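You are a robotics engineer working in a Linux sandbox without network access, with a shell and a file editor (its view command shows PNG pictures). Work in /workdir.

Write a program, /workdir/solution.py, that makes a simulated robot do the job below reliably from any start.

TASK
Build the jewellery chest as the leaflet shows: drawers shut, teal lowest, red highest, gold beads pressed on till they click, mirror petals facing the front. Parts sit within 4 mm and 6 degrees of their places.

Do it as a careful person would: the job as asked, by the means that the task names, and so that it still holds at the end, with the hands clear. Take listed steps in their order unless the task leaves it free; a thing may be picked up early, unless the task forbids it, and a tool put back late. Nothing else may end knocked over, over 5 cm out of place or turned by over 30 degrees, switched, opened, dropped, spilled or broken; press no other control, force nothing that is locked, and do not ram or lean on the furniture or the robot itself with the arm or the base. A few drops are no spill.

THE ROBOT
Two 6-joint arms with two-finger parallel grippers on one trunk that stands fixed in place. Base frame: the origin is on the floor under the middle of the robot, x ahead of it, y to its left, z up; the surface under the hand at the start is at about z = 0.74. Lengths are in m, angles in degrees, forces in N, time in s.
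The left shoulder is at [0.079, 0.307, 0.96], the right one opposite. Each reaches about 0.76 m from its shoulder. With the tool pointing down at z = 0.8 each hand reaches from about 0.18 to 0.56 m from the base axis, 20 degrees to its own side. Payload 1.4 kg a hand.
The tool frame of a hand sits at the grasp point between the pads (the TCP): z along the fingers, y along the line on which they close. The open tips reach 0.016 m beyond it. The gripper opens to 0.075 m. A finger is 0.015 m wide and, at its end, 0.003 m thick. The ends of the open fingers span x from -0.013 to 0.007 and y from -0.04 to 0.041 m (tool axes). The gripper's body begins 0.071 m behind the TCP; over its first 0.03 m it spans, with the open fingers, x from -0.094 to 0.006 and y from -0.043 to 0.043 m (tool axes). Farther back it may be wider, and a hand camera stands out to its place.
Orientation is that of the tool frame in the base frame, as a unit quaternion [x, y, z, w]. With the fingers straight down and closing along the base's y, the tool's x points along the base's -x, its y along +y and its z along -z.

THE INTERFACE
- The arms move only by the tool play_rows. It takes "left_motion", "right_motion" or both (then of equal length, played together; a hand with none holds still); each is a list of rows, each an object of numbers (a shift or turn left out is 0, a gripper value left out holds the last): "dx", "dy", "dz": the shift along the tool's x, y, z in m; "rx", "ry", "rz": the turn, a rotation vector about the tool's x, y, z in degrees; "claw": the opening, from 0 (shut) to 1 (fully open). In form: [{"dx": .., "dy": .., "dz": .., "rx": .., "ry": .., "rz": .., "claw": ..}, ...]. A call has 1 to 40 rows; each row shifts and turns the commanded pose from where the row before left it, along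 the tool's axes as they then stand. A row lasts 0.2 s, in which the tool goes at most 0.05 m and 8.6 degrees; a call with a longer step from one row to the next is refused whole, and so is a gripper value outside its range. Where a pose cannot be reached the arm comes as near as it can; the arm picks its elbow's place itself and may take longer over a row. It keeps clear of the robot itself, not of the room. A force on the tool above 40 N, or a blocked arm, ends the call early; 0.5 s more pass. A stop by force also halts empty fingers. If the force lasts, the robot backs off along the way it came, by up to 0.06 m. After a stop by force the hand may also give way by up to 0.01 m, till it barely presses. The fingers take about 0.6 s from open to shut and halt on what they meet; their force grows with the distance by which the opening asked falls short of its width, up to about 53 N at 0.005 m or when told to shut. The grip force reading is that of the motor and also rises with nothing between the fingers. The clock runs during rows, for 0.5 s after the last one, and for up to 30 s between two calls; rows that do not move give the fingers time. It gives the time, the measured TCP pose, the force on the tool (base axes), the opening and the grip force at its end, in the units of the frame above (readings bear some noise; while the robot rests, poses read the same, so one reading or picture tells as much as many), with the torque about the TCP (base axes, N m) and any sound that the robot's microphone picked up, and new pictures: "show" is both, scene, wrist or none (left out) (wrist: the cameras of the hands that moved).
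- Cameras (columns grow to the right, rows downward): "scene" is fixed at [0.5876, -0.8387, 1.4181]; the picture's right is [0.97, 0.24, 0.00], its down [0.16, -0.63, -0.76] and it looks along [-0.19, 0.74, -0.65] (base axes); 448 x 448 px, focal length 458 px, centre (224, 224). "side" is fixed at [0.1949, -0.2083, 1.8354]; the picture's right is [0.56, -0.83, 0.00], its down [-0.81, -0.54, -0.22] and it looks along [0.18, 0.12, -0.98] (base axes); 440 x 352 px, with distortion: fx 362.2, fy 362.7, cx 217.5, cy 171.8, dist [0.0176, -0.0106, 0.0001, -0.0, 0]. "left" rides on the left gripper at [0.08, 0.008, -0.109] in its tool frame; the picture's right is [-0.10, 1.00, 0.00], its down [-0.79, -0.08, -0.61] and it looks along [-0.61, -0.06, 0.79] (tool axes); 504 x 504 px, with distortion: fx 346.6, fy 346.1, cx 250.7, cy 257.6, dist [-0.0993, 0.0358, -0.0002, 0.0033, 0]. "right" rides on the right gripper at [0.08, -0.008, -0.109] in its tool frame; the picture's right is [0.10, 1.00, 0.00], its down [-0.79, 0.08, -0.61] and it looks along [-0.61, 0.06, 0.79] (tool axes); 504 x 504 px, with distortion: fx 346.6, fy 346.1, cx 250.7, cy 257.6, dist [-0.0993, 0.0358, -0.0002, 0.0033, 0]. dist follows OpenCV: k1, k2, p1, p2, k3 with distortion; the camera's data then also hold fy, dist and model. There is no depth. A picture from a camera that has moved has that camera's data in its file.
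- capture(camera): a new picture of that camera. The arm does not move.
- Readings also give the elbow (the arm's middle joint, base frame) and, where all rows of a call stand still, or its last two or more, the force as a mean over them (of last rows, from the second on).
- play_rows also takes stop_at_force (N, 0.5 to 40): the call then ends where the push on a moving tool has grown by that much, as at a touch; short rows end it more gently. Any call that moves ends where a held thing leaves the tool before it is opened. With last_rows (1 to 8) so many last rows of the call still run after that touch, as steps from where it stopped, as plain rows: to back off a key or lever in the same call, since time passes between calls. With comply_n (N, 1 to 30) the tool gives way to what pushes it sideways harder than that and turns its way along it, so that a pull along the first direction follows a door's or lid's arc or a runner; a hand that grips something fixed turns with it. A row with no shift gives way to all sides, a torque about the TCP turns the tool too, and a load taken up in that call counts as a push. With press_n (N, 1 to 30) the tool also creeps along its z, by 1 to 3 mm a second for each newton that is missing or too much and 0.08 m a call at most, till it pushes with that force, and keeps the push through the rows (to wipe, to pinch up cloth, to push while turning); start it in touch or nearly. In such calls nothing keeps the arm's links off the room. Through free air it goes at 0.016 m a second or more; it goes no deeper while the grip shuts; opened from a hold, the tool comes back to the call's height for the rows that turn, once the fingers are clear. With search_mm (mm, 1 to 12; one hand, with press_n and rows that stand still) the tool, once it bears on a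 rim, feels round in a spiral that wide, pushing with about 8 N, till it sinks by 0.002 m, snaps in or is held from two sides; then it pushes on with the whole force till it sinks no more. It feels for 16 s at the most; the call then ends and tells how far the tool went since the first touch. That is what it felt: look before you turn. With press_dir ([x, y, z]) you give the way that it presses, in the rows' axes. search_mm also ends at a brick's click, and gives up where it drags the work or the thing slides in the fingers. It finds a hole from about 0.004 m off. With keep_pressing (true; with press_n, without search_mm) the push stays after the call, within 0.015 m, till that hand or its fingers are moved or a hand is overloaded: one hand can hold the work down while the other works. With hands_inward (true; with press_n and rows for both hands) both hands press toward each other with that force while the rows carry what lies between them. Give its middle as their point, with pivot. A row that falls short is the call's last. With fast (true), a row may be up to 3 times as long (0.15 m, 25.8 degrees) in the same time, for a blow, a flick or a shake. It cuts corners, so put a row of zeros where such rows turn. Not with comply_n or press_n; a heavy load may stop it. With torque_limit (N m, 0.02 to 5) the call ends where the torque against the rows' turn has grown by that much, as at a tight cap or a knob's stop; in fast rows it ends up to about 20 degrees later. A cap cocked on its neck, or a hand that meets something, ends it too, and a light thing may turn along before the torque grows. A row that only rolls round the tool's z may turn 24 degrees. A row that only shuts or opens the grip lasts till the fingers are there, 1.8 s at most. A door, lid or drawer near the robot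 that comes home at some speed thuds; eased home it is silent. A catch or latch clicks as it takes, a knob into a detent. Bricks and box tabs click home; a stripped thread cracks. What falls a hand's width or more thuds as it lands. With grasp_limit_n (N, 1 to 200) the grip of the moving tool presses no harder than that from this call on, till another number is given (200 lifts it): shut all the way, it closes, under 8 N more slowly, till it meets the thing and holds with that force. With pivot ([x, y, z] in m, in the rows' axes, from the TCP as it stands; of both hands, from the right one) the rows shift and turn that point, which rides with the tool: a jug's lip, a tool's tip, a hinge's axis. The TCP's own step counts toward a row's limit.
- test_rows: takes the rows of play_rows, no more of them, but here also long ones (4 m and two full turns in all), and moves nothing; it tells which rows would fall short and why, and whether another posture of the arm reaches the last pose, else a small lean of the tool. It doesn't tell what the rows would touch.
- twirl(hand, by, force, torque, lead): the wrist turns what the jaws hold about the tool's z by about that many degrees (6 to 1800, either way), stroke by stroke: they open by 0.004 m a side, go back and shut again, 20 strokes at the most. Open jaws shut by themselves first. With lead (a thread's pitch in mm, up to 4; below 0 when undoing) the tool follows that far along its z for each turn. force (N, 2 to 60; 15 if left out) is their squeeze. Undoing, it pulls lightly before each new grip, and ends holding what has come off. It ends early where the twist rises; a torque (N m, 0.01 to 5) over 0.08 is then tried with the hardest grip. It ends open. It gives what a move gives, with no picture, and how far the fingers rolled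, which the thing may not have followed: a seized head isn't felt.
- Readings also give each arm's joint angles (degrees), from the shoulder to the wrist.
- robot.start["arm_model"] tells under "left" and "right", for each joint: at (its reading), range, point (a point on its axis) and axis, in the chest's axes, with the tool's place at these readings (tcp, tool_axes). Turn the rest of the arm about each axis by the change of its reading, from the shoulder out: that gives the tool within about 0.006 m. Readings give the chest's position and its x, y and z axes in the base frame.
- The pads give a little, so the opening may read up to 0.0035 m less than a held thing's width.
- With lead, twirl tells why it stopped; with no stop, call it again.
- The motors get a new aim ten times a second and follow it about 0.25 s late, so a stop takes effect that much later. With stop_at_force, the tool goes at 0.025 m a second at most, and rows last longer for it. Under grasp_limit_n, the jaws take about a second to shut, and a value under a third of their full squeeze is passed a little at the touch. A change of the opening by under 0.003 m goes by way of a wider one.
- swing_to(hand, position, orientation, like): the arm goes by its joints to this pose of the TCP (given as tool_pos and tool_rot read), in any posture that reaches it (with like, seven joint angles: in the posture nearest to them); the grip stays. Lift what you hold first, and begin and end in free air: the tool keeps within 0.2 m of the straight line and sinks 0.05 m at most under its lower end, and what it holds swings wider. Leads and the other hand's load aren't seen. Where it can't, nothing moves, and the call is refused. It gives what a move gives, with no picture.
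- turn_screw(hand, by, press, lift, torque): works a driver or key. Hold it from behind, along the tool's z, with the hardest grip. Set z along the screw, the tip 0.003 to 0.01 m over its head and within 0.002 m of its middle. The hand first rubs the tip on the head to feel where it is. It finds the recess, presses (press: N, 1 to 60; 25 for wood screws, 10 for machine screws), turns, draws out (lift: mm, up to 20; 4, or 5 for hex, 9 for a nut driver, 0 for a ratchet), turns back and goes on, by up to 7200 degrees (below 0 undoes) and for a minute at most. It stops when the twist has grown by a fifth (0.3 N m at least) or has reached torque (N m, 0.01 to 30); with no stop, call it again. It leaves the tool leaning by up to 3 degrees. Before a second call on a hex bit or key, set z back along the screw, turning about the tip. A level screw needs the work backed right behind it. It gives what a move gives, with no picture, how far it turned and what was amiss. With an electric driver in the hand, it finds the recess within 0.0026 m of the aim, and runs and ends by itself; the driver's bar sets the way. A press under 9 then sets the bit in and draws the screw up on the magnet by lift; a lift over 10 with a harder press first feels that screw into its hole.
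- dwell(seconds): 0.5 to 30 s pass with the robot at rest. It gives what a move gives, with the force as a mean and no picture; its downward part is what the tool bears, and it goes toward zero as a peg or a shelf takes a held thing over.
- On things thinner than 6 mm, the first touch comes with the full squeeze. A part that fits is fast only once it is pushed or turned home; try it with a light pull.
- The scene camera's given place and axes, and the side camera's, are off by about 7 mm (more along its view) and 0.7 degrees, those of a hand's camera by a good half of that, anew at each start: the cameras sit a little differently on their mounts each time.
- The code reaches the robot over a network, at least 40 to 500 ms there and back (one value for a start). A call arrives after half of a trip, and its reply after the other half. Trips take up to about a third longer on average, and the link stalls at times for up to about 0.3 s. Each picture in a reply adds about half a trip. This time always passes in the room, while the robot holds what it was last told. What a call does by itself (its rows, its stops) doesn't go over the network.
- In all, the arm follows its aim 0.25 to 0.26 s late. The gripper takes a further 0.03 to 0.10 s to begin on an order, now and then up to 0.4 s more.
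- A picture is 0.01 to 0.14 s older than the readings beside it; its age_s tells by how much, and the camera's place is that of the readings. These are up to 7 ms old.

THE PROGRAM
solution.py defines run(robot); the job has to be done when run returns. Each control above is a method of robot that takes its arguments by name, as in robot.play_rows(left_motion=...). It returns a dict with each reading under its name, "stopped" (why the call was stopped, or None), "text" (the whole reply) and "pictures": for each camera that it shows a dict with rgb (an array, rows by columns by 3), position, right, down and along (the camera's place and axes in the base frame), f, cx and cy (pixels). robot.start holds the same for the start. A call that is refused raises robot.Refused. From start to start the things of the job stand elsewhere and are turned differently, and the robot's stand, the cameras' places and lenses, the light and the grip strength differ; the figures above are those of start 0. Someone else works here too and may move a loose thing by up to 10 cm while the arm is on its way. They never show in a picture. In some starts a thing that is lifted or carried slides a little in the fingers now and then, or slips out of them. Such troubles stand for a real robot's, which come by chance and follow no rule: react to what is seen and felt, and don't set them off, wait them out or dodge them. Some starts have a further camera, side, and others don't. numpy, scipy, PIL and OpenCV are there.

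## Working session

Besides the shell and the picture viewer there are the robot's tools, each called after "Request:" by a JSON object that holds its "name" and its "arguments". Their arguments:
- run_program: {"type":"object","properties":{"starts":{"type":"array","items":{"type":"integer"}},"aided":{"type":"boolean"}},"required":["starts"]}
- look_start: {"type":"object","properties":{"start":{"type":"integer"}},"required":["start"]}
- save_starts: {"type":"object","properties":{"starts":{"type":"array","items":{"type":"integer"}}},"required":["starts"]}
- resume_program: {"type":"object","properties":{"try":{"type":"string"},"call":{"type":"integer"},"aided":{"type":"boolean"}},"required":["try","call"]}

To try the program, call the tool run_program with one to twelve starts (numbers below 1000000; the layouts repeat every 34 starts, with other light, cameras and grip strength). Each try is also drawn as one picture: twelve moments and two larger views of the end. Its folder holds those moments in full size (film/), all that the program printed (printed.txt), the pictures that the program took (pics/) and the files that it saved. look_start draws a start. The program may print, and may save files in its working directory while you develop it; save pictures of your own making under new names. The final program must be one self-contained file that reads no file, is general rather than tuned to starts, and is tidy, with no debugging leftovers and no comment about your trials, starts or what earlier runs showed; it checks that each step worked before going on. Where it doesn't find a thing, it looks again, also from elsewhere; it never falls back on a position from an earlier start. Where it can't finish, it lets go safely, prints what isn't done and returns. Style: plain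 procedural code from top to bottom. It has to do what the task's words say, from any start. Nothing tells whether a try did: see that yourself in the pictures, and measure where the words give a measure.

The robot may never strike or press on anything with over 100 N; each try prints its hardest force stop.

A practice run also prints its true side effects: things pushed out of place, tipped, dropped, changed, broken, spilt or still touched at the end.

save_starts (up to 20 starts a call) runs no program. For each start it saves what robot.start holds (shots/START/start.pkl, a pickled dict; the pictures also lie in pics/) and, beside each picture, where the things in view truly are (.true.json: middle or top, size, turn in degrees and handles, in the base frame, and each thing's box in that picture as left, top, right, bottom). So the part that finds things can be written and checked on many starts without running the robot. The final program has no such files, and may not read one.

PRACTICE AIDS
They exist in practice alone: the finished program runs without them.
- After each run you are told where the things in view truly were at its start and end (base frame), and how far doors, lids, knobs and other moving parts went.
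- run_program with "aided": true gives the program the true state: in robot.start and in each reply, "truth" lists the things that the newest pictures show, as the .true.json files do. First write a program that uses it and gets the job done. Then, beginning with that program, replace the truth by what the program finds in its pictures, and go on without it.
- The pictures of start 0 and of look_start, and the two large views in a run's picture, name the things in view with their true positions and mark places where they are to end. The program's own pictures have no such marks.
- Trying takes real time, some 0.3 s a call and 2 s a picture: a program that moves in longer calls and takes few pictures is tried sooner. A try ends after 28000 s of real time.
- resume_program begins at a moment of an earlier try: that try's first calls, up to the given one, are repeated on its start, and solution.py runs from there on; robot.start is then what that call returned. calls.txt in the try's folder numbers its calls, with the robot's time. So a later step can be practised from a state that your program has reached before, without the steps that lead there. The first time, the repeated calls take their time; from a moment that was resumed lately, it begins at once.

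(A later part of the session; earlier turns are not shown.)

```bash
cd /workdir; cat src/g_look.py src/h_fit.py src/i_find.py src/j_survey.py
```

```text
# ---------------------------------------------------------------- looking

LOCAL_DOUBT = np.diag([0.8, 0.8, 0.5, 0.1, 0.1, 0.15]) ** 2


def add_tones(world, view, ground):
    """How like each of the kit's colours each pixel is, judged against the colour of the board."""
    if ground is not None:
        world[view["camera"] + " ground"] = ground
    tone = view["log"] - world.get(view["camera"] + " ground", np.median(view["log"], (0, 1))).astype(np.float32)
    light, warm, green = tone.mean(2), tone[..., 0] - tone[..., 2], tone[..., 1] - tone[..., ::2].mean(2)
    plain = ramp(np.abs(green - 0.03), 0.17, 0.11)
    card, grey = plain * ramp(warm, 0.28, 0.42), plain * ramp(light + 2.5 * warm, 0.12, 0.32) * ramp(warm, 0.42, 0.28)
    view["like"] = {"card": card, "marble": grey, "panel": card + grey, "petal": card + grey,
                    "white": ramp(light, 0.15, 0.4) * ramp(warm, 0.5, 0.35),
                    "gold": ramp(warm, 0.65, 0.82) * ramp(green, 0.08, 0.17),
                    "teal": ramp(green - warm, 0.18, 0.32) * ramp(green, 0.05, 0.11),
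                    "purple": ramp(green, -0.09, -0.18) * ramp(warm, 0.35, 0.2),
                    "red": ramp(green, -0.1, -0.2) * ramp(warm, 0.25, 0.4)}


def ramp(values, low, high):
    return np.clip((values - low) / (high - low), 0, 1)


def silhouette(view, bodies):
    """A picture that is 1 where the bodies show."""
    image = np.zeros(view["rgb"].shape[:2], np.float32)
    for shape, T in bodies:
        for piece in shape["pieces"]:
            corners = apply(T, piece)
            if ((corners - view["pose"][:3, 3]) @ view["pose"][:3, 2]).min() > 5:
                outline = cv2.convexHull(np.rint(8 * pixels_of(view, corners).clip(-3000, 3000)).astype(np.int32))
                cv2.fillConvexPoly(image, outline, 1, shift=3)
    return image


def whole_squares(view, spread):
    """The shift of the camera by whole squares that puts the plinth and its jig where they show."""
    white, wood = view["like"]["white"], view["like"]["card"]
    plinth, jig = (SHAPES[name]["faces"][SHAPES[name]["faces"][:, 1, 2] > 0.9, 0] for name in ("plinth", "jig"))
    around = np.array([[x, y, 0] for x in range(-95, 100, 6) for y in range(-100, 101, 6) if abs(x + 3) > 78 or abs(y) > 80], float)
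    reach = np.arange(-np.ceil(3 * spread / GRID), np.ceil(3 * spread / GRID) + 1) * GRID
    shifts = np.array([[x, y, 0] for x in reach for y in reach])
    free = 1 - silhouette(view, view["hand"])
    scores = np.zeros(len(shifts))
    for points, image in ((plinth, white), (jig[np.abs(jig[:, 1]) < 80], wood), (around, 1 - np.maximum(white, wood))):
        pixels = pixels_of(view, points - shifts[:, None])
        seen = in_picture(view, pixels) * sample(free, pixels)
        scores += (seen * (2 * sample(image, pixels) - 1)).mean(1)
    second, best = np.argsort(scores)[-2:]
    return shifts[best] if scores[best] > 0.8 and scores[best] > scores[second] + 0.3 else None


def place_view(world, view, T):
    """Takes T for the camera's pose, and with that for the pose of its hand."""
    arm = world["arms"][view["camera"]]
    arm["local"] = T @ inverse(true_camera(arm, arm["q"])[0])
    view.update(pose=T, hand=hand_bodies(tool_at(arm), arm["gap"])[:3])


def screens_in(world, view, but=()):
    return view["hand"] + arm_bodies(world["arms"][OTHER[view["camera"]]]) + part_bodies(world, but)


def look(world, hand):
    """A picture from this hand, placed by the board's grid; what that shows corrects the arm's model."""
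    arm = world["arms"][hand]
    view = new_view(world["robot"].capture(camera=hand)["pictures"][hand])
    camera, A = true_camera(arm, arm["q"])
    view.update(camera=hand, placed=False, doubt=A @ arm["doubt"] @ A.T + LOCAL_DOUBT)
    place_view(world, view, arm["local"] @ camera)
    spread = np.sqrt(np.diag(view["doubt"]))
    pixels, normals = pale_lines(view)
    rays, eye = rays_of(view, pixels) @ view["pose"][:3, :3].T, view["pose"][:3, 3]
    spots = eye + rays * eye[2] / np.maximum(-rays[:, 2:], 0.01)
    keep = (np.abs(spots[:, :2] - (-48, 0)) < (155, 405) + 2 * spread[:2]).all(1)
    keep[keep] = ~hidden(spots[keep], eye, screens_in(world, view) if spread[:2].max() < 10 else view["hand"], 1.0)
    pixels, normals = pixels[keep], normals[keep]
    found = grid_fit(view, pixels, normals, view["pose"], (max(2, spread[2]), max(0.4, spread[3:].max())))
    add_tones(world, view, np.median(sample(view["log"], pixels + 3.5 * normals), 0) if found else None)
    if found and spread[:2].max() > 4:
        place_view(world, view, found[0])
        shift = whole_squares(view, spread[:2].max())
        found = None if shift is None else (shifted(found[0], shift), found[1])
        place_view(world, view, camera)
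    if found:
        seen, weight = found[0], found[1] / 4 + 1e-6 * np.eye(6)
        view["miss"] = miss = difference(seen, camera)
        if miss @ np.linalg.solve(np.linalg.inv(weight) + view["doubt"], miss) < 120:
            arm["sightings"].append((arm["q"], seen, np.linalg.inv(np.linalg.inv(weight) + LOCAL_DOUBT)))
            learn_errors(arm)
            view.update(placed=True, doubt=np.linalg.inv(weight + np.linalg.inv(view["doubt"])))
            place_view(world, view, nudged(camera, view["doubt"] @ weight @ miss))
    return view


def viewpoint(world, hand, targets, heading=None, steep=55, distance=190, but=(), wanted=22, athwart=np.zeros(3)):
    """Joint angles from which this hand's camera sees the points, as nearly as wished, looking athwart a direction."""
    arm, targets = world["arms"][hand], np.atleast_2d(np.asarray(targets, float))
    middle, base = targets.mean(0), true_base(arm)[:3, 3]
    natural = np.degrees(np.arctan2(middle[1] - base[1], middle[0] - base[0]))
    azimuth, elevation, far, aside, above = world["chance"].uniform((-110, 0, 0, -25, 0), (110, 88, 0.8, 25, 26), (6000, 5)).T
    azimuth, towards = natural + azimuth, (turn((natural + azimuth)[:, None] * Z) @ turn(elevation[:, None] * Y))[..., 0]
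    tools = pose(R=turn((azimuth + aside)[:, None] * Z) @ turn((elevation - above - 52)[:, None] * Y) @ tool_pose((0, 0, 0))[:3, :3])
    eyes = middle - distance * np.exp(far)[:, None] * towards
    tools = shifted(tools, eyes - (tools @ arm["camera"])[:, :3, 3])
    q, seen = joints_to(arm, tools), apply(inverse(tools @ arm["camera"]), targets)
    across, down = np.moveaxis(seen[..., :2] / seen[..., 2:], -1, 0)
    in_view = (np.abs(across) < np.where(down < -0.13, 0.68, 0.24)) & (down > -0.68) & (down < 0.4)
    cost = (abs(azimuth - (natural if heading is None else heading)) / 40 + abs(elevation - steep) / 25 + 4 * far + abs(above - 14) / 30
            + 4 * (towards @ athwart) ** 2 + 8 * (1 - in_view.mean(1)) + np.maximum(12 - joint_margin(arm, q), 0) / 8)
    usable = np.nonzero(joint_margin(arm, q) > 2)[0]
    best, screens = (np.inf, None), part_bodies(world, but) + arm_bodies(world["arms"][OTHER[hand]])
    for i in usable[np.argsort(cost[usable])][:400]:
        if cost[i] > best[0]:
            break
        total = cost[i] + 8 * (in_view[i] & hidden(targets, eyes[i], screens, -0.5)).mean()
        if total < best[0] and free_room(world, hand, q[[i]], 75)[0] > wanted:
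            best = total, q[i]
    return best[1]


def look_at(world, hand, targets, **wishes):
    goal = viewpoint(world, hand, targets, **wishes)
    return look(world, hand) if goal is not None and travel(world, hand, goal, claw=75) else None


# ---------------------------------------------------------------- fitting shapes to pictures

def edge_evidence(view, shape, T, pivot, screens, steps):
    """For each point on the shape's visible edges: how a nudge about the pivot moves it across the
    edge, and the picture's contrast at the given steps (pixels) across."""
    eye, edges = view["pose"][:3, 3], shape["edges"] @ T[:3, :3].T
    points = edges[:, 0] + T[:3, 3]
    facing = (edges[:, 2:] * unit(eye - points)[:, None]).sum(2) > 0.02
    use = (facing[:, 0] != facing[:, 1]) | (facing.all(1) & ((edges[:, 2] * edges[:, 3]).sum(1) < 0.5))
    use &= in_picture(view, pixels_of(view, points), 5) & ((points - eye) @ view["pose"][:3, 2] > 25)
    use[use] = ~(hidden(points[use], eye, [(shape, T)], -0.2) | hidden(points[use], eye, screens, 1.2))
    points, edges = points[use], edges[use]
    pixels = pixels_of(view, points)
    slopes = np.stack([pixels_of(view, points + 0.1 * axis) - pixels for axis in (X, Y, Z)], 2) / 0.1
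    along = (slopes @ edges[:, 1, :, None])[..., 0]
    long_enough = length(along) > 0.25 * np.abs(slopes).max((1, 2))
    along = unit(along + 1e-9)
    across = along[:, ::-1] * [-1, 1]
    by_shift = (across[:, None] @ slopes)[:, 0]
    A = np.c_[by_shift, np.radians(cross(points - pivot, by_shift))]
    spots = (pixels[:, None, None] + np.r_[steps - 0.7, steps + 0.7][:, None, None] * across[:, None, None]
             + np.array([-2.0, 0, 2])[:, None] * along[:, None, None])
    tones = sample(view["log"], spots).mean(2)
    change = tones[:, len(steps):] - tones[:, :len(steps)]
    light = change.mean(2)
    contrast = np.sqrt(light ** 2 + 3 * ((change - light[..., None]) ** 2).sum(2))
    return A[long_enough], contrast[long_enough], pixels[long_enough]


def crests(contrast):
    """Contrast scaled to 0 .. 1 where it peaks across the edge, 0 elsewhere."""
    return (contrast >= ndimage.maximum_filter1d(contrast, 5, axis=1)) * contrast ** 2 / (contrast ** 2 + 0.05 ** 2)


def rough_step(A, contrast, steps, doubt):
    """The nudge within the doubt that lays most edge points on contrast, by narrowing random search."""
    chance, peaks, rows = np.random.default_rng(0), crests(contrast), np.arange(len(A))
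    values, vectors = np.linalg.eigh(doubt)
    root, pitch = vectors * np.sqrt(np.maximum(values, 0)), steps[1] - steps[0]
    A, best = A @ root, np.zeros((1, 6))
    spread = np.sqrt((A ** 2).sum(1)).mean()
    for share in (1.2, 0.6, 0.3, 0.15, 0.08, 0.04):
        width = max(0.8, 0.35 * share * spread) / pitch
        kernel = np.maximum(1 - (np.arange(-int(1.5 * width), int(1.5 * width) + 1) / (1.5 * width + 0.1)) ** 2, 0)
        table = ndimage.grey_dilation(peaks, structure=(kernel - 1)[None], mode="nearest")
        tried = np.vstack([best, best[chance.integers(len(best), size=500)] + share * chance.normal(size=(500, 6))])
        index = np.clip(np.rint((tried @ A.T - steps[0]) / pitch).astype(int), 0, len(steps) - 1)
        best = tried[np.argsort(0.008 * (tried ** 2).sum(1) - table[rows, index].mean(1))[:8]]
    return root @ best[0]


def fit_bodies(sights, bodies, doubt):
    """Moves the (shape, pose) bodies as one, within the doubt about the first, till their edges meet the pictures'.

    sights are (view, screening bodies) pairs.  Gives the first body's pose, and the share of the edges that show there."""
    def evidence(T, steps):
        moved = [(shape, T @ inverse(guess) @ each) for shape, each in bodies]
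        found = [edge_evidence(view, *body, T[:3, 3], screens + moved[:i] + moved[i + 1:], steps)
                 for view, screens in sights for i, body in enumerate(moved)]
        return [np.vstack(column) for column in zip(*found)][:2]

    guess = T = bodies[0][1]
    near = np.arange(-4, 4.1, 0.5)
    A = evidence(T, near)[0]
    if len(A) < 12:
        return guess, 0.0
    reach = np.clip(4 + 3 * np.sqrt((A @ doubt * A).sum(1).max()), 6, 70)
    steps = np.arange(-reach, reach, 0.7)
    T = nudged(T, rough_step(*evidence(T, steps), steps, doubt))
    for width in (3, 2, 1.5, 1.2):
        A, contrast = evidence(T, near)
        if len(A) < 12:
            return guess, 0.0
        peaks, rows = crests(contrast), np.arange(len(A))
        index = (peaks * np.sqrt(contrast) * np.exp(-0.5 * (near / width) ** 2))[:, 1:-1].argmax(1) + 1
        before, peak, after = (contrast[rows, index + k] for k in (-1, 0, 1))
        miss = near[index] + 0.5 * np.clip(0.5 * (after - before) / np.maximum(2 * peak - before - after, 1e-6), -1, 1)
        step, offset = np.zeros(6), difference(T, guess)
        for _ in range(3):
            trust = peaks[rows, index] / (1 + ((miss - A @ step) / (0.5 * width)) ** 2) ** 2 * min(1, 20 * len(sights) / len(A)) / 0.5 ** 2
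            H = A.T @ (A * trust[:, None])
            step = np.linalg.solve(np.eye(6) + doubt @ H, doubt @ (A.T @ (trust * miss) + H @ offset)) - offset
        T = nudged(T, step)
    return T, float(np.mean((np.abs(miss - A @ step) < 1.2) & (peaks[rows, index] > 0.3)))


# ---------------------------------------------------------------- finding parts

def spread_doubt(part, shift, height, tilt, spin):
    """A doubt about a part's pose; a bead's turn does not show, so it is left alone."""
    turns = np.array([tilt, tilt, spin]) * (part["kind"] != "bead")
    return np.diag(np.r_[shift, shift, height, turns] ** 2)


def resting_poses(shape):
    """The poses in which a shape lies steadily on the board."""
    hull, centre, poses = ConvexHull(shape["corners"]), shape["faces"][:, 0].mean(0), []
    for plane in np.unique(hull.equations.round(3) + 0.0, axis=0):
        down, height = unit(plane[:3]), -(plane[:3] @ centre + plane[3])
        R = Rotation.align_vectors([-Z], [down])[0].as_matrix()
        corners = (shape["corners"] - centre) @ R.T
        footing = corners[corners[:, 2] < 1 - height, :2]
        if -ConvexHull(footing, qhull_options="QJ").equations[:, 2].max() > 0.3 * height:
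            if all(T[2, :3] @ R[2] < 0.995 for T in poses):
                poses.append(pose(Z * height - R @ centre, R))
    return sorted(poses, key=lambda T: -T[2, 2])


def colour_match(view, shape, poses, free):
    """For each pose: how well the faces' colours show in the picture's free parts, and how much of them is in view."""
    eyes = apply(inverse(poses), view["pose"][None, :3, 3])
    scores, weights, shares = [], [], []
    for colour in np.unique(shape["face colours"]):
        faces = shape["faces"][shape["face colours"] == colour]
        faces = faces[np.random.default_rng(0).permutation(len(faces))[:90]]
        facing = np.maximum((unit(eyes - faces[:, 0]) * faces[:, 1]).sum(2), 0) + 1e-6
        pixels = pixels_of(view, apply(poses, faces[:, 0]))
        seen = facing * in_picture(view, pixels) * sample(free, pixels)
        scores.append(((seen * sample(view["like"][colour], pixels)).sum(1) + 0.2 * (facing - seen).sum(1)) / facing.sum(1))
        shares.append(seen.sum(1) / facing.sum(1))
    return np.prod(scores, 0) ** (1 / len(scores)), np.mean(shares, 0)


def search(world, view, name, middle):
    """Poses on the board, around the middle, at which the part's colours show; the best first."""
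    shape, chance = world["parts"][name]["shape"], np.random.default_rng(0)
    free, size = 1 - silhouette(view, screens_in(world, view, [name])), length(shape["high"] - shape["low"])
    step, yaws = min(size / 6, 14), np.arange(0, 360, 20 if size > 40 else 360)
    x, y, yaw = (each.ravel() for each in np.meshgrid(*[middle[k] + np.arange(-150, 151, step) for k in (0, 1)], yaws))
    places = np.c_[x, y, 0 * x, 0 * x, 0 * x, yaw]
    places = places[(x > -250) & (x < 115) & in_picture(view, pixels_of(view, places[:, :3]))]
    found = []
    for rest in resting_poses(shape)[:None if world["parts"][name].get("fallen") else 1] if len(places) else []:
        tried = places
        for spread in (1, 0.5, 0.25, 0):
            scores = colour_match(view, shape, nudged(np.eye(4), tried) @ rest, free)[0]
            best = tried[np.argsort(-scores)[:1 + int(20 * spread)]]
            noise = spread * chance.normal(size=(500, 6)) * (step / 2, step / 2, 0, 0, 0, 10)
            tried = np.vstack([best, best[chance.integers(len(best), size=500)] + noise])
        found.append((scores.max(), nudged(np.eye(4), best[0]) @ rest))
    return [T for score, T in sorted(found, key=lambda each: -each[0]) if score > 0.4]


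def refit(world, view, name, doubt, T=None):
    """Fits a free part to the view.  Gives the pose if its edges and colours show there, else None."""
    part, screens = world["parts"][name], screens_in(world, view, [name])
    T, support = fit_bodies([(view, screens)], [(part["shape"], part["pose"] if T is None else T)], doubt)
    colour, share = colour_match(view, part["shape"], T[None], 1 - silhouette(view, screens))
    return T if support > 0.45 and colour[0] - 0.2 * (1 - share[0]) > 0.4 * share[0] else None


def find(world, name):
    """Looks for a part where it was last, then ever farther around, from changing sides."""
    part = world["parts"][name]
    last = apply(part["pose"], (part["shape"]["low"] + part["shape"]["high"]) / 2)
    spots = sorted((np.array([x, y, 10.0]) for x in (-140, 20) for y in range(-420, 421, 140)), key=lambda spot: length(spot - last))
    for count, spot in enumerate([last, last] + spots):
        nearer = min(HANDS, key=lambda hand: length(true_base(world["arms"][hand])[:3, 3] - spot))
        for hand in (nearer, OTHER[nearer])[::-1 if count == 1 else 1]:
            view = park(world, OTHER[hand]) and look_at(world, hand, spot, steep=60, distance=260 if count else 220, but=[name])
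            if view:
                break
        else:
            continue
        T = refit(world, view, name, spread_doubt(part, 2.5, 1, 1.5, 2)) if part["known"] else None
        for guess in search(world, view, name, spot) if T is None else []:
            T = refit(world, view, name, spread_doubt(part, 4, 1.5, 2.5, 5), guess)
            if T is not None:
                break
        if T is not None:
            part.update(pose=T, known=True)
            return True
    part["known"] = False
    return False


# ---------------------------------------------------------------- getting one's bearings

def measure_seat(arm, picture):
    """Where the camera sits on the hand, from the open fingertips in its picture."""
    tips = new_shape([piece for side in (-1, 1) for piece in finger_pieces(side, arm["gap"])[:2]], step=1.5)
    tips["edges"] = tips["edges"][tips["edges"][:, 0, 2] > -20]
    view = dict(new_view(picture), pose=arm["camera"])
    T, support = fit_bodies([(view, [])], [(tips, np.eye(4))], np.diag([4.0, 4, 4, 0, 0, 0]) ** 2)
    if support > 0.45:
        arm["usual"][SEAT][:3] = arm["error"][SEAT][:3] = -T[:3, 3]
        arm["spread"][SEAT][:3] = 0.3


def survey(world):
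    """Finds the board with each hand's camera, and takes a first measure of each arm's errors."""
    for hand in HANDS:
        measure_seat(world["arms"][hand], world["robot"].start["pictures"][hand])
        resync(world, hand)
    for hand in ("right", "left"):
        arm, other, side = world["arms"][hand], world["arms"][OTHER[hand]], 1 if hand == "left" else -1
        park(world, OTHER[hand])
        for x, y in ((0, 0), (0, 120 * side), (-60, -100 * side), (60, 0), (-60, 220 * side)):
            if not arm["sightings"]:
                look_at(world, hand, (x, y, 22), steep=55, distance=330)
        if not arm["sightings"]:
            return False
        if not other["sightings"]:
            for k in (12, 13, 17):
                other["usual"][k] = other["error"][k] = arm["error"][k]
            other["spread"][12:14] = 20
            other["doubt"] = np.diag(other["spread"] ** 2)
        look_at(world, hand, (0, 0, 22), heading=-70 * side, steep=55, distance=230)
        look_at(world, hand, (0, 0, 22), heading=0, steep=40, distance=220)
    return True
```

```bash
cd /workdir; cat src/k_plan.py src/l_act.py src/m_run.py
```

```text
# ---------------------------------------------------------------- choosing grasps

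BACK_OFF = pose(-Z * 45)
# The hand as a few balls, (x, z, radius) in the tool frame, for a first guess at whether two hands fit.
HAND_BALLS = np.array([(0, 9, 8), (-6, -5, 14), (-15, -25, 23), (-28, -48, 34), (-66, -68, 40), (-20, -72, 40),
                       (-44, -125, 42), (-44, -185, 48), (45, -118, 16), (90, -115, 24)], float)


def pinches_of(kind):
    """Places to pinch a part: point, closing axis, width, the spot (x, z) of the pads that meets the point, cost."""
    if kind in ("side", "back"):
        spots = [(0, 95, 0), (-24, 95, 0.5), (24, 95, 0.5), (-24, 52, 0.5), (24, 52, 0.5), (-24, 14, 1), (24, 14, 1), (0, 12, 1)]
        tabs = [((0, 0, 112), X, 29, (x, 8), 9) for x in (4.5, 5.5, 6.5)] + [((0, 0, -7), X, 29, (0.5, 14.5), 9)]
        return [((x, 0, z), Y, 5, (0.5, 0), cost) for x, z, cost in spots] + tabs
    if kind == "top":
        rim = [(-35, -30), (-35, 0), (-35, 30), (-20, -43), (-20, 43)]
        return ([((18, y, 17), X, 18, (0.5, depth), abs(y) / 40) for y in (-30, 0, 30) for depth in (11, 13)]
                + [((x, y, 5.5), Z, 11, (0.5, 2), 1 + abs(y) / 40) for x, y in rim])
    if kind == "bead":
        return [((0, 0, 0), Y, 18, (0.5, depth), (depth - 10) / 2) for depth in (10, 12)]
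    if kind in ("tall", "short"):
        height = SHAPES[kind]["high"][2]
        return ([((0, 0, z * height), Y, 5.5, (0.5, 4), cost) for z, cost in ((0.2, 1), (0.45, 0), (0.7, 0.5))]
                + [((0, 0, z * height), X, width * height, (0.5, 8), cost) for z, width, cost in ((0.29, 0.617, 9), (0.52, 0.585, 10))])
    return [((-10, 0, 16.5), Y, 6, (-4.5, 11.5), 0)] + [((18, side * 38.5, 24), Y, 3, (0.5, 10), 4) for side in (-1, 1)]


def grasps_for(world, kind):
    """Tool poses on a part, with their widths and costs: its pinches at every angle that it leaves free."""
    if kind + " grasps" not in world:
        grasps, step = [], 5 if kind in ("bead", "teal", "purple", "red") else 15
        for point, axis, width, (x, z), cost in pinches_of(kind):
            for y in (axis, -axis):
                for along in turn(np.arange(0, 360, step)[:, None] * axis) @ np.roll(axis, 1):
                    G = pose(point, np.c_[cross(y, along), y, along]) @ pose((-x, 0, -z))
                    hands = hand_bodies(G, width + 5) + hand_bodies(G, width + 26)[1:3] + hand_bodies(G @ pose(-Z * 12), width + 26)[1:3]
                    if (step > 5 or along[2] < -0.45) and distance_to(SHAPES[kind], skin_of(hands)).min() > 0.8:
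                        grasps.append((G, width, cost))
        world[kind + " grasps"] = [np.array(column, float) for column in zip(*grasps)]
    return world[kind + " grasps"]


def spins_of(kind):
    """The turns that leave a part as it is."""
    return pose(R=turn(np.arange(0, 360, {"bead": 20, "back": 180}.get(kind, 360))[:, None] * Z))


def posture_cost(arm, q):
    margin = joint_margin(arm, q).min(0)
    return np.where(margin > 1.5, np.maximum(14 - margin, 0) / 4, np.inf)


def opening_at(arm, q, width, bodies):
    """How wide the fingers are best opened around a part of this width in these postures, and the room left then."""
    spare = [room(arm, q, width + extra, bodies).min() for extra in (22, 14, 8)]
    best = np.argmax(np.minimum(spare, (6, 4, 2)))
    return width + (22, 14, 8)[best], spare[best]


def meeting(world, name, giver, held, taken, widths):
    """Joint angles for giver and taker at which the part can change from the one grasp to the other."""
    one, two, chance, count = world["arms"][giver], world["arms"][OTHER[giver]], world["chance"], 1500
    yaw = chance.uniform(-30, 110, count) * (1 if giver == "right" else -1)
    R = (turn(yaw[:, None] * Z) @ turn(chance.uniform(0, 110, (count, 1)) * -Y) @ tool_pose((0, 0, 0))[:3, :3]
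         @ turn(chance.uniform(-115, 115, (count, 1)) * Z))
    giving = pose(between_arms(world) + chance.uniform((230, -90, -70), (390, 90, 60), (count, 3)), R)
    taking = giving @ inverse(held) @ taken
    q, p = (joints_to(arm, np.stack([T, T @ BACK_OFF])) for arm, T in ((one, giving), (two, taking)))
    cost = posture_cost(one, q) + posture_cost(two, p) + length(q[0] - one["q"]) / 100 + np.abs(p[0, :, 5]) / 100
    cost += np.maximum(np.abs(p[1, :, 0]) - 60, 0) / 10
    bodies, load = obstacles(world, [name]), [(world["parts"][name]["shape"], inverse(held))]
    for i in [i for i in np.argsort(cost)[:25] if cost[i] < 6]:
        if min(room(two, p[:, i], widths[1] + 26, arm_bodies(one, q[0, i], widths[0])).min(),
               room(one, q[:, i], widths[0] + 22, arm_bodies(two, p[0, i], widths[1])).min()) < 7:
            return None
        if min(leeway(two, p[:, i], one, q[0, i]).min(), room(one, q[:, i], widths[0] + 22, bodies, load).min() - 15,
               room(two, p[:, i], widths[1] + 26, bodies).min() - 15) > 10:
            return q[0, i], p[1, i]
    return None


def cheapest_chain(starts, swaps, ends):
    """The (hand, grasp) steps, with up to two changes of hand, that cost least in all."""
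    best = np.inf, None
    for hand in HANDS:
        value, came = starts[hand], []
        for _ in range(3):
            total = value + ends[hand]
            if total.min() < best[0]:
                chain = [(hand, total.argmin())]
                for origin in came[::-1]:
                    chain.insert(0, (OTHER[chain[0][0]], origin[chain[0][1]]))
                best = total.min(), chain
            through = value[:, None] + swaps[hand]
            value, came, hand = through.min(0), came + [through.argmin(0)], OTHER[hand]
    return best[1]


def plan(world, name, goal, way, entry):
    """How the part gets from where it is to the goal: a list of steps, each with a hand and its grasp.

    The first step has the part's pose to pick it at, later ones a meeting, the last one the goal as turned."""
    part, arms = world["parts"][name], world["arms"]
    (grasps, widths, costs), spins, bodies = grasps_for(world, part["kind"]), spins_of(part["kind"]), obstacles(world, [name])
    if part["holder"]:
        grasps = np.concatenate([grasps, inverse(part["pose"])[None]])
        widths, costs = np.r_[widths, arms[part["holder"]]["gap"]], np.r_[costs, 0]
    poses = {"pick": pose_of(world, name) @ spins, "put": goal @ spins}
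    lever = length(cross(grasps[:, :3, 3] - part["shape"]["faces"][:, 0].mean(0), way @ goal[:3, :3]))
    joints, cost = {}, {}
    for end, clear in (("pick", 30 * Z), ("put", -(entry + 25) * way)):
        T = poses[end][:, None] @ grasps
        low = apply(T, np.vstack([PALM["corners"], MOUNT["corners"]]))[..., 2].min(-1) < 2
        for hand in HANDS:
            joints[end, hand] = joints_to(arms[hand], np.stack([T, T @ BACK_OFF, shifted(T, clear)]))
            cost[end, hand] = np.where(low, np.inf, posture_cost(arms[hand], joints[end, hand])) + costs / 2
            cost[end, hand] += (1 + T[..., 2, 2]) / 2 + (lever / 20 if end == "put" else 0)
            if end == "pick" and part["holder"]:
                cost[end, hand] = np.where((np.arange(len(grasps)) == len(grasps) - 1) & (hand == part["holder"]), 0, np.inf)[None]
    balls = apply(grasps, HAND_BALLS[:, :2] @ [X, Z]).astype(np.float32)
    apart = np.min([length(balls[:, None, k] - balls[None, :, m]) - HAND_BALLS[k, 2] - HAND_BALLS[m, 2]
                    for k in range(len(HAND_BALLS)) for m in range(len(HAND_BALLS))], 0)
    swaps = {hand: np.where(apart > 6, 4 + np.maximum(30 - apart, 0) / 10 + costs / 2, np.inf) for hand in HANDS}
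    checked = {}
    for _ in range(600):
        chain = cheapest_chain({hand: cost["pick", hand].min(0) for hand in HANDS}, swaps, {hand: cost["put", hand].min(0) for hand in HANDS})
        if chain is None:
            break
        steps = [{"hand": hand, "grasp": grasps[i], "width": widths[i]} for hand, i in chain]
        for end, k in (("put", -1), ("pick", 0))[:1 if part["holder"] else 2]:
            hand, i = chain[k]
            spin = cost[end, hand][:, i].argmin()
            if (end, hand, spin, i) not in checked:
                q = joints[end, hand][:, spin, i]
                opening, spare = opening_at(arms[hand], q[:2], widths[i], bodies)
                spare = min(spare, room(arms[hand], q[::2], widths[i], bodies).min())
                cost[end, hand][spin, i] += max(7 - spare, 0) ** 2 / 2 + (widths[i] + 22 - opening) / 7 if spare > 1.5 else np.inf
                checked[end, hand, spin, i] = True
                break
            steps[k][end] = poses[end][spin]
        else:
            for step, (hand, i), (_, j) in zip(steps[1:], chain, chain[1:]):
                if (hand, i, j) not in checked:
                    checked[hand, i, j] = meeting(world, name, hand, grasps[i], grasps[j], widths[[i, j]])
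                step["meeting"] = checked[hand, i, j]
                if step["meeting"] is None:
                    swaps[hand][i, j] = np.inf
                    break
            else:
                return steps
    return None


# ---------------------------------------------------------------- taking hold

def doubt_at(T, doubt, point):
    """Restates a doubt about nudges of T, in its own axes, for nudges about the point in the outer axes."""
    R = T[:3, :3]
    A = np.hstack([np.vstack([R, 0 * R]), twists(T[None, :3, 3], R.T, point)])
    return A @ doubt @ A.T


def see_held(world, views, name, slip, astray=0.4):
    """Corrects a held part's place in its hand by the views.  Tells whether it showed in them.

    It may have slid and turned on the pads by `slip`, and the hand itself may be `astray` by so many mm."""
    part = world["parts"][name]
    tool, T, turns = tool_at(world["arms"][part["holder"]]), pose_of(world, name), part["kind"] != "bead"
    spread = np.hypot((slip, 0, slip, 0.5, slip, 0.5), np.repeat((astray, astray / 3), 3)) * np.repeat((1, turns), 3)
    T, support = fit_bodies([(view, screens_in(world, view, [name])) for view in views], [(part["shape"], T)],
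                            doubt_at(tool, np.diag(spread ** 2), T[:3, 3]))
    if support > 0.5:
        part["pose"] = inverse(tool) @ T
    return support > 0.5


def still_held(world, name):
    """Whether the fingers still close on the part.  If not, it has to be looked for below them."""
    part = world["parts"][name]
    if part["holder"] and abs(world["arms"][part["holder"]]["gap"] - part["gap"]) > max(1.5, 0.25 * part["gap"]):
        part.update(pose=pose(pose_of(world, name)[:3, 3] * (1, 1, 0)), holder=None, known=False, fallen=True)
    return part["holder"] is not None


def let_go(world, hand, opening):
    """Takes the load off the arm, opens the fingers and draws them back."""
    arm = world["arms"][hand]
    play(world, hand, paced(arm, np.array([arm["aim"], arm["q"] + arm["bias"]]), 20))
    for name in held_by(world, hand):
        world["parts"][name].update(pose=pose_of(world, name), holder=None)
    set_claw(world, hand, opening)
    glide(world, hand, tool_at(arm) @ BACK_OFF)


def grip(world, name, step, opening):
    """Closes in on the part and shuts the fingers, which centre it.  Tells whether it is between them."""
    hand, part, arm = step["hand"], world["parts"][name], world["arms"][step["hand"]]
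    T = pose_of(world, name) @ step["grasp"]
    if arrive(world, hand, T, T[:3, 2], 14, 1.2):
        miss = difference(inverse(tool_at(arm)) @ T, np.eye(4)) * (1, 0, 1, 0, 1, 0)
        set_claw(world, hand, 0)
        if max(step["width"] - 4, 1) < arm["gap"] < step["width"] + 3:
            part.update(pose=nudged(np.eye(4), miss) @ inverse(step["grasp"]), holder=hand, gap=arm["gap"])
            return True
    let_go(world, hand, opening)
    return False


def close_up(world, hand, T, opening):
    """Brings the open hand to a pose from which it can close in on T, and takes a picture there."""
    arm, ready = world["arms"][hand], T @ BACK_OFF
    if travel(world, hand, joints_to(arm, ready), opening) and arrive(world, hand, ready, T[:3, 2], 8, 2.5):
        return look(world, hand)
    return None


def pick(world, name, step):
    hand, part, arm = step["hand"], world["parts"][name], world["arms"][step["hand"]]
    part["pose"], T = step["pick"], step["pick"] @ step["grasp"]
    opening = opening_at(arm, joints_to(arm, np.stack([T, T @ BACK_OFF])), step["width"], obstacles(world, [name]))[0]
    view = park(world, OTHER[hand]) and close_up(world, hand, T, opening)
    seen = refit(world, view, name, spread_doubt(part, 1.5, 0.7, 0.7, 1.5)) if view else None
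    if seen is None:
        return False
    part["pose"] = seen
    return grip(world, name, step, opening) and glide(world, hand, shifted(tool_at(arm), 32 * Z)) and still_held(world, name)


def hand_over(world, name, step):
    taker, giver = step["hand"], OTHER[step["hand"]]
    if not (park(world, taker) and travel(world, giver, step["meeting"][0]) and still_held(world, name)):
        return False
    see_held(world, [look(world, giver)], name, 3)
    view = close_up(world, taker, pose_of(world, name) @ step["grasp"], step["width"] + 26)
    if not (view and see_held(world, [view], name, 1.5, astray=2.5)):
        return False
    width = world["arms"][giver]["gap"]
    if not grip(world, name, step, step["width"] + 26):
        return False
    let_go(world, giver, width + 22)
    return still_held(world, name) and park(world, giver)


# ---------------------------------------------------------------- fitting parts together

def anchor(world, view, job):
    """Moves the view so that the parts which the job builds on show where they are taken to stand."""
    bodies = [(world["parts"][name]["shape"], world["parts"][name]["pose"]) for name in job["on"]]
    T = bodies[0][1]
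    doubt = np.diag(job["play"]) ** 2 + doubt_at(pose(view["pose"][:3, 3]), view["doubt"], T[:3, 3])
    seen, support = fit_bodies([(view, screens_in(world, view, job["on"]))], bodies, doubt)
    if support > 0.45:
        place_view(world, view, T @ inverse(seen) @ view["pose"])
    return support > 0.45


def take_aim(world, name, job):
    """Measures the held part against its place, with its own hand's camera and with the other one."""
    hand, targets = world["parts"][name]["holder"], []
    for names in ([name], job["on"]):
        edges = np.vstack([apply(pose_of(world, each), world["parts"][each]["shape"]["edges"][:, 0]) for each in names])
        near = np.exp(-length(edges - job["mouth"]) / 25)
        targets += list(world["chance"].choice(edges, 25, p=near / near.sum()))
    eye = (tool_at(world["arms"][hand]) @ world["arms"][hand]["camera"])[:3, 3]
    watch = look_at(world, OTHER[hand], targets, steep=35, distance=180, but=[name] + job["on"], wanted=28, athwart=unit(job["mouth"] - eye))
    views = [view for view in (look(world, hand), watch) if view and (anchor(world, view, job) or view["placed"])]
    seen = len(views) > 0 and see_held(world, views, name, 3, astray=0.7)
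    return park(world, OTHER[hand]) and seen


def peck(world, name, job, goal, scatter):
    """Sets the part lightly against its place, again and again, till it enters.  Tells whether it did."""
    part, way = world["parts"][name], job["way"]
    hand, arm = part["holder"], world["arms"][part["holder"]]
    touching = shifted(goal, -job["entry"] * way)
    tip = apply(inverse(touching), job["mouth"])
    for offset in scatter:
        T = shifted(touching, offset) @ inverse(part["pose"])
        if not (stroke(world, hand, T, way, 6, 8) and still_held(world, name)):
            return False
        miss = apply(pose_of(world, name), tip) - job["mouth"] - offset
        if miss @ way > 4:
            return True
        arm["bias"] = arm["bias"] + 0.5 * (joints_to(arm, shifted(T, miss @ way * way - miss)) - joints_to(arm, T))
    return False


def shove(world, hand, way, distance, most):
    """Pushes the tool so far along the way, leading it by up to `most` and steering it back onto its line."""
    arm = world["arms"][hand]
    start, steer, lead, gone = tool_at(arm), np.zeros(6), 5.0, 0.0
    for _ in range(60):
        on_line = shifted(start, gone * way)
        steer = np.clip(steer + 0.4 * (joints_to(arm, on_line) - arm["q"]), -4, 4)
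        along = joints_to(arm, shifted(on_line, way)) - joints_to(arm, on_line)
        aim = joints_to(arm, on_line) + lead * along + FRICTION * np.sign(along) + arm["bias"] + steer
        played = play(world, hand, paced(arm, np.array([arm["aim"], aim]), 12))
        before, gone = gone, (tool_at(arm) - start)[:3, 3] @ way
        if not played or "click" in world["reply"]["text"] or gone > distance or (lead >= most and gone < before + 0.7):
            break
        lead = min(lead + 4, most) if gone < before + 2 else max(lead - 1, 5)
    return gone


def put(world, name, job, goal):
    part, way = world["parts"][name], job["way"]
    hand, arm = part["holder"], world["arms"][part["holder"]]
    hover = shifted(goal, -(job["entry"] + 8) * way)
    T = shifted(hover, -17 * way) @ inverse(part["pose"])
    if not (park(world, OTHER[hand]) and travel(world, hand, joints_to(arm, T)) and arrive(world, hand, T, way, 8, 2.5)):
        return False
    see_held(world, [look(world, hand)], name, 3)
    for spread in (0.3, 0.8, 1.3):
        if not (still_held(world, name) and arrive(world, hand, hover @ inverse(part["pose"]), way, 8, 1.5)):
            return False
        if not take_aim(world, name, job):
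            continue
        arrive(world, hand, hover @ inverse(part["pose"]), way, 8, 1.0)
        scatter = cross(way, world["chance"].normal(size=(5, 3))) * np.linspace(0, 2 * spread, 5)[:, None]
        if peck(world, name, job, goal, scatter):
            break
    else:
        return False
    shove(world, hand, way, (goal - pose_of(world, name))[:3, 3] @ way - (job["short"] if job["short"] > 5 else -1), job["most"])
    q = joints_to(arm, np.stack([tool_at(arm), tool_at(arm) @ BACK_OFF]))
    let_go(world, hand, opening_at(arm, q, arm["gap"], obstacles(world, [name]))[0])
    return True


def press(world, name, job, spot, gap):
    """Pushes a part that has entered its place the rest of the way, with the fingertips on a spot of it."""
    part, way, bodies = world["parts"][name], job["way"], obstacles(world, [name])
    yaw, pitch = (each.ravel() for each in np.meshgrid(np.arange(-45, 46, 15), np.arange(45, 91, 5)))
    R = turn(yaw[:, None] * Z) @ turn(pitch[:, None] * -Y) @ tool_pose((0, 0, 0))[:3, :3]
    tips = apply(pose(R=R), box((-5, 6.3), (-gap / 2 - 1, gap / 2 + 1), (16,)))
    foremost = R @ (0.5, 0, 16)
    foremost += ((tips @ way).max(1) - foremost @ way)[:, None] * way
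    T, short = pose(apply(job["goal"], spot) - foremost, R), (job["goal"] - part["pose"])[:3, 3] @ way
    options = []
    for hand, arm in world["arms"].items():
        q = joints_to(arm, np.stack([T, shifted(T, -short * way), shifted(T, -(short + 25) * way)]))
        cost = posture_cost(arm, q) + 6 * (1 - R[:, :, 2] @ way) + np.abs(yaw) / 15
        for i in [i for i in np.argsort(cost)[:40] if cost[i] < np.inf]:
            spare = room(arm, q[:, i], gap, bodies).min()
            options += [(cost[i] + max(8 - spare, 0) ** 2 / 2, hand, i)] * bool(spare > 1.5)
    if not options:
        return False
    _, hand, i = min(options)
    arm, ready = world["arms"][hand], shifted(T[i], -(short + 25) * way)
    if not (park(world, OTHER[hand]) and travel(world, hand, joints_to(arm, ready), gap) and arrive(world, hand, ready, way, 8, 2)):
        return False
    look(world, hand)
    if arrive(world, hand, shifted(ready, 20 * way), way, 8, 1.5):
        shove(world, hand, way, short + 8, job["most"])
    return glide(world, hand, shifted(tool_at(arm), -30 * way))


# ---------------------------------------------------------------- the leaflet's steps

TRIES = 5


def new_job(goal, way, entry, mouth, on, play=(1, 1, 0.3, 0.2, 0.2, 1), short=-1.0, most=10):
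    """The part enters the mouth along the way, and is home at the goal after `entry` mm."""
    return {"goal": goal, "way": way, "entry": entry, "mouth": np.array(mouth, float), "on": on, "play": play,
            "short": short, "most": most}


def leaflet():
    walls = ["plinth", "first side panel", "second side panel", "back panel"]
    jobs = {"first side panel": new_job(part_pose((1.5, 44, 22)), -Z, 15, (1.5, 44, 22), walls[:1]),
            "second side panel": new_job(part_pose((1.5, -44, 22), 180), -Z, 15, (1.5, -44, 22), walls[:2]),
            "back panel": new_job(part_pose((37, 0, 22), -90), -Z, 15, (37, 0, 22), walls[:3]),
            "top": new_job(part_pose((0, 0, 130.5)), -Z, 7, (0, 0, 137.5), walls)}
    for k, colour in enumerate(("teal", "purple", "red")):
        jobs[colour + " drawer"] = new_job(part_pose((-36.5, 0, 22 + 36 * k)), X, 66.5, (-36.5, 0, 38 + 36 * k), walls + ["top"], short=15)
    for k, (name, colour) in enumerate((("first", "teal"), ("second", "purple"), ("third", "red"))):
        jobs[name + " bead"] = new_job(pose((-49, 0, 38.5 + 36 * k), turn(-90 * Y)), X, 9.5, (-51, 0, 38.5 + 36 * k), [colour + " drawer"],
                                       play=(1.5, 1.2, 0.6, 0.5, 0.5, 1), short=2.5, most=90)
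    for name, y in (("first short petal", -36.5), ("second short petal", 36.5), ("tall petal", 0)):
        jobs[name] = new_job(part_pose((18, y, 152.5), -90), -Z, 10.5, (18, y, 152.5), ["top"])
    return jobs


def mount(world, name, job):
    part = world["parts"][name]
    for _ in range(TRIES):
        if not still_held(world, name) and not find(world, name):
            continue
        steps = plan(world, name, shifted(job["goal"], -max(job["short"], 0) * job["way"]), job["way"], job["entry"] - max(job["short"], 0))
        if steps is None:
            return False
        if not (part["holder"] or pick(world, name, steps[0])) or not all(hand_over(world, name, step) for step in steps[1:]):
            continue
        goal = pose(job["goal"][:3, 3], steps[-1]["put"][:3, :3])
        if put(world, name, job, goal):
            if job["short"] > 5:
                press(world, name, job, (-5, 0, 16.5), 18)
            part["pose"] = goal
            return True
    return False


def run(robot):
    world = new_world(robot)
    if not survey(world):
        print("Not done: the board was not found.")
        return
    for name in STREWN:
        find(world, name)
    for name, job in leaflet().items():
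        if not mount(world, name, job):
            print("Not done:", name)
            break
    for hand in HANDS:
        park(world, hand)
```

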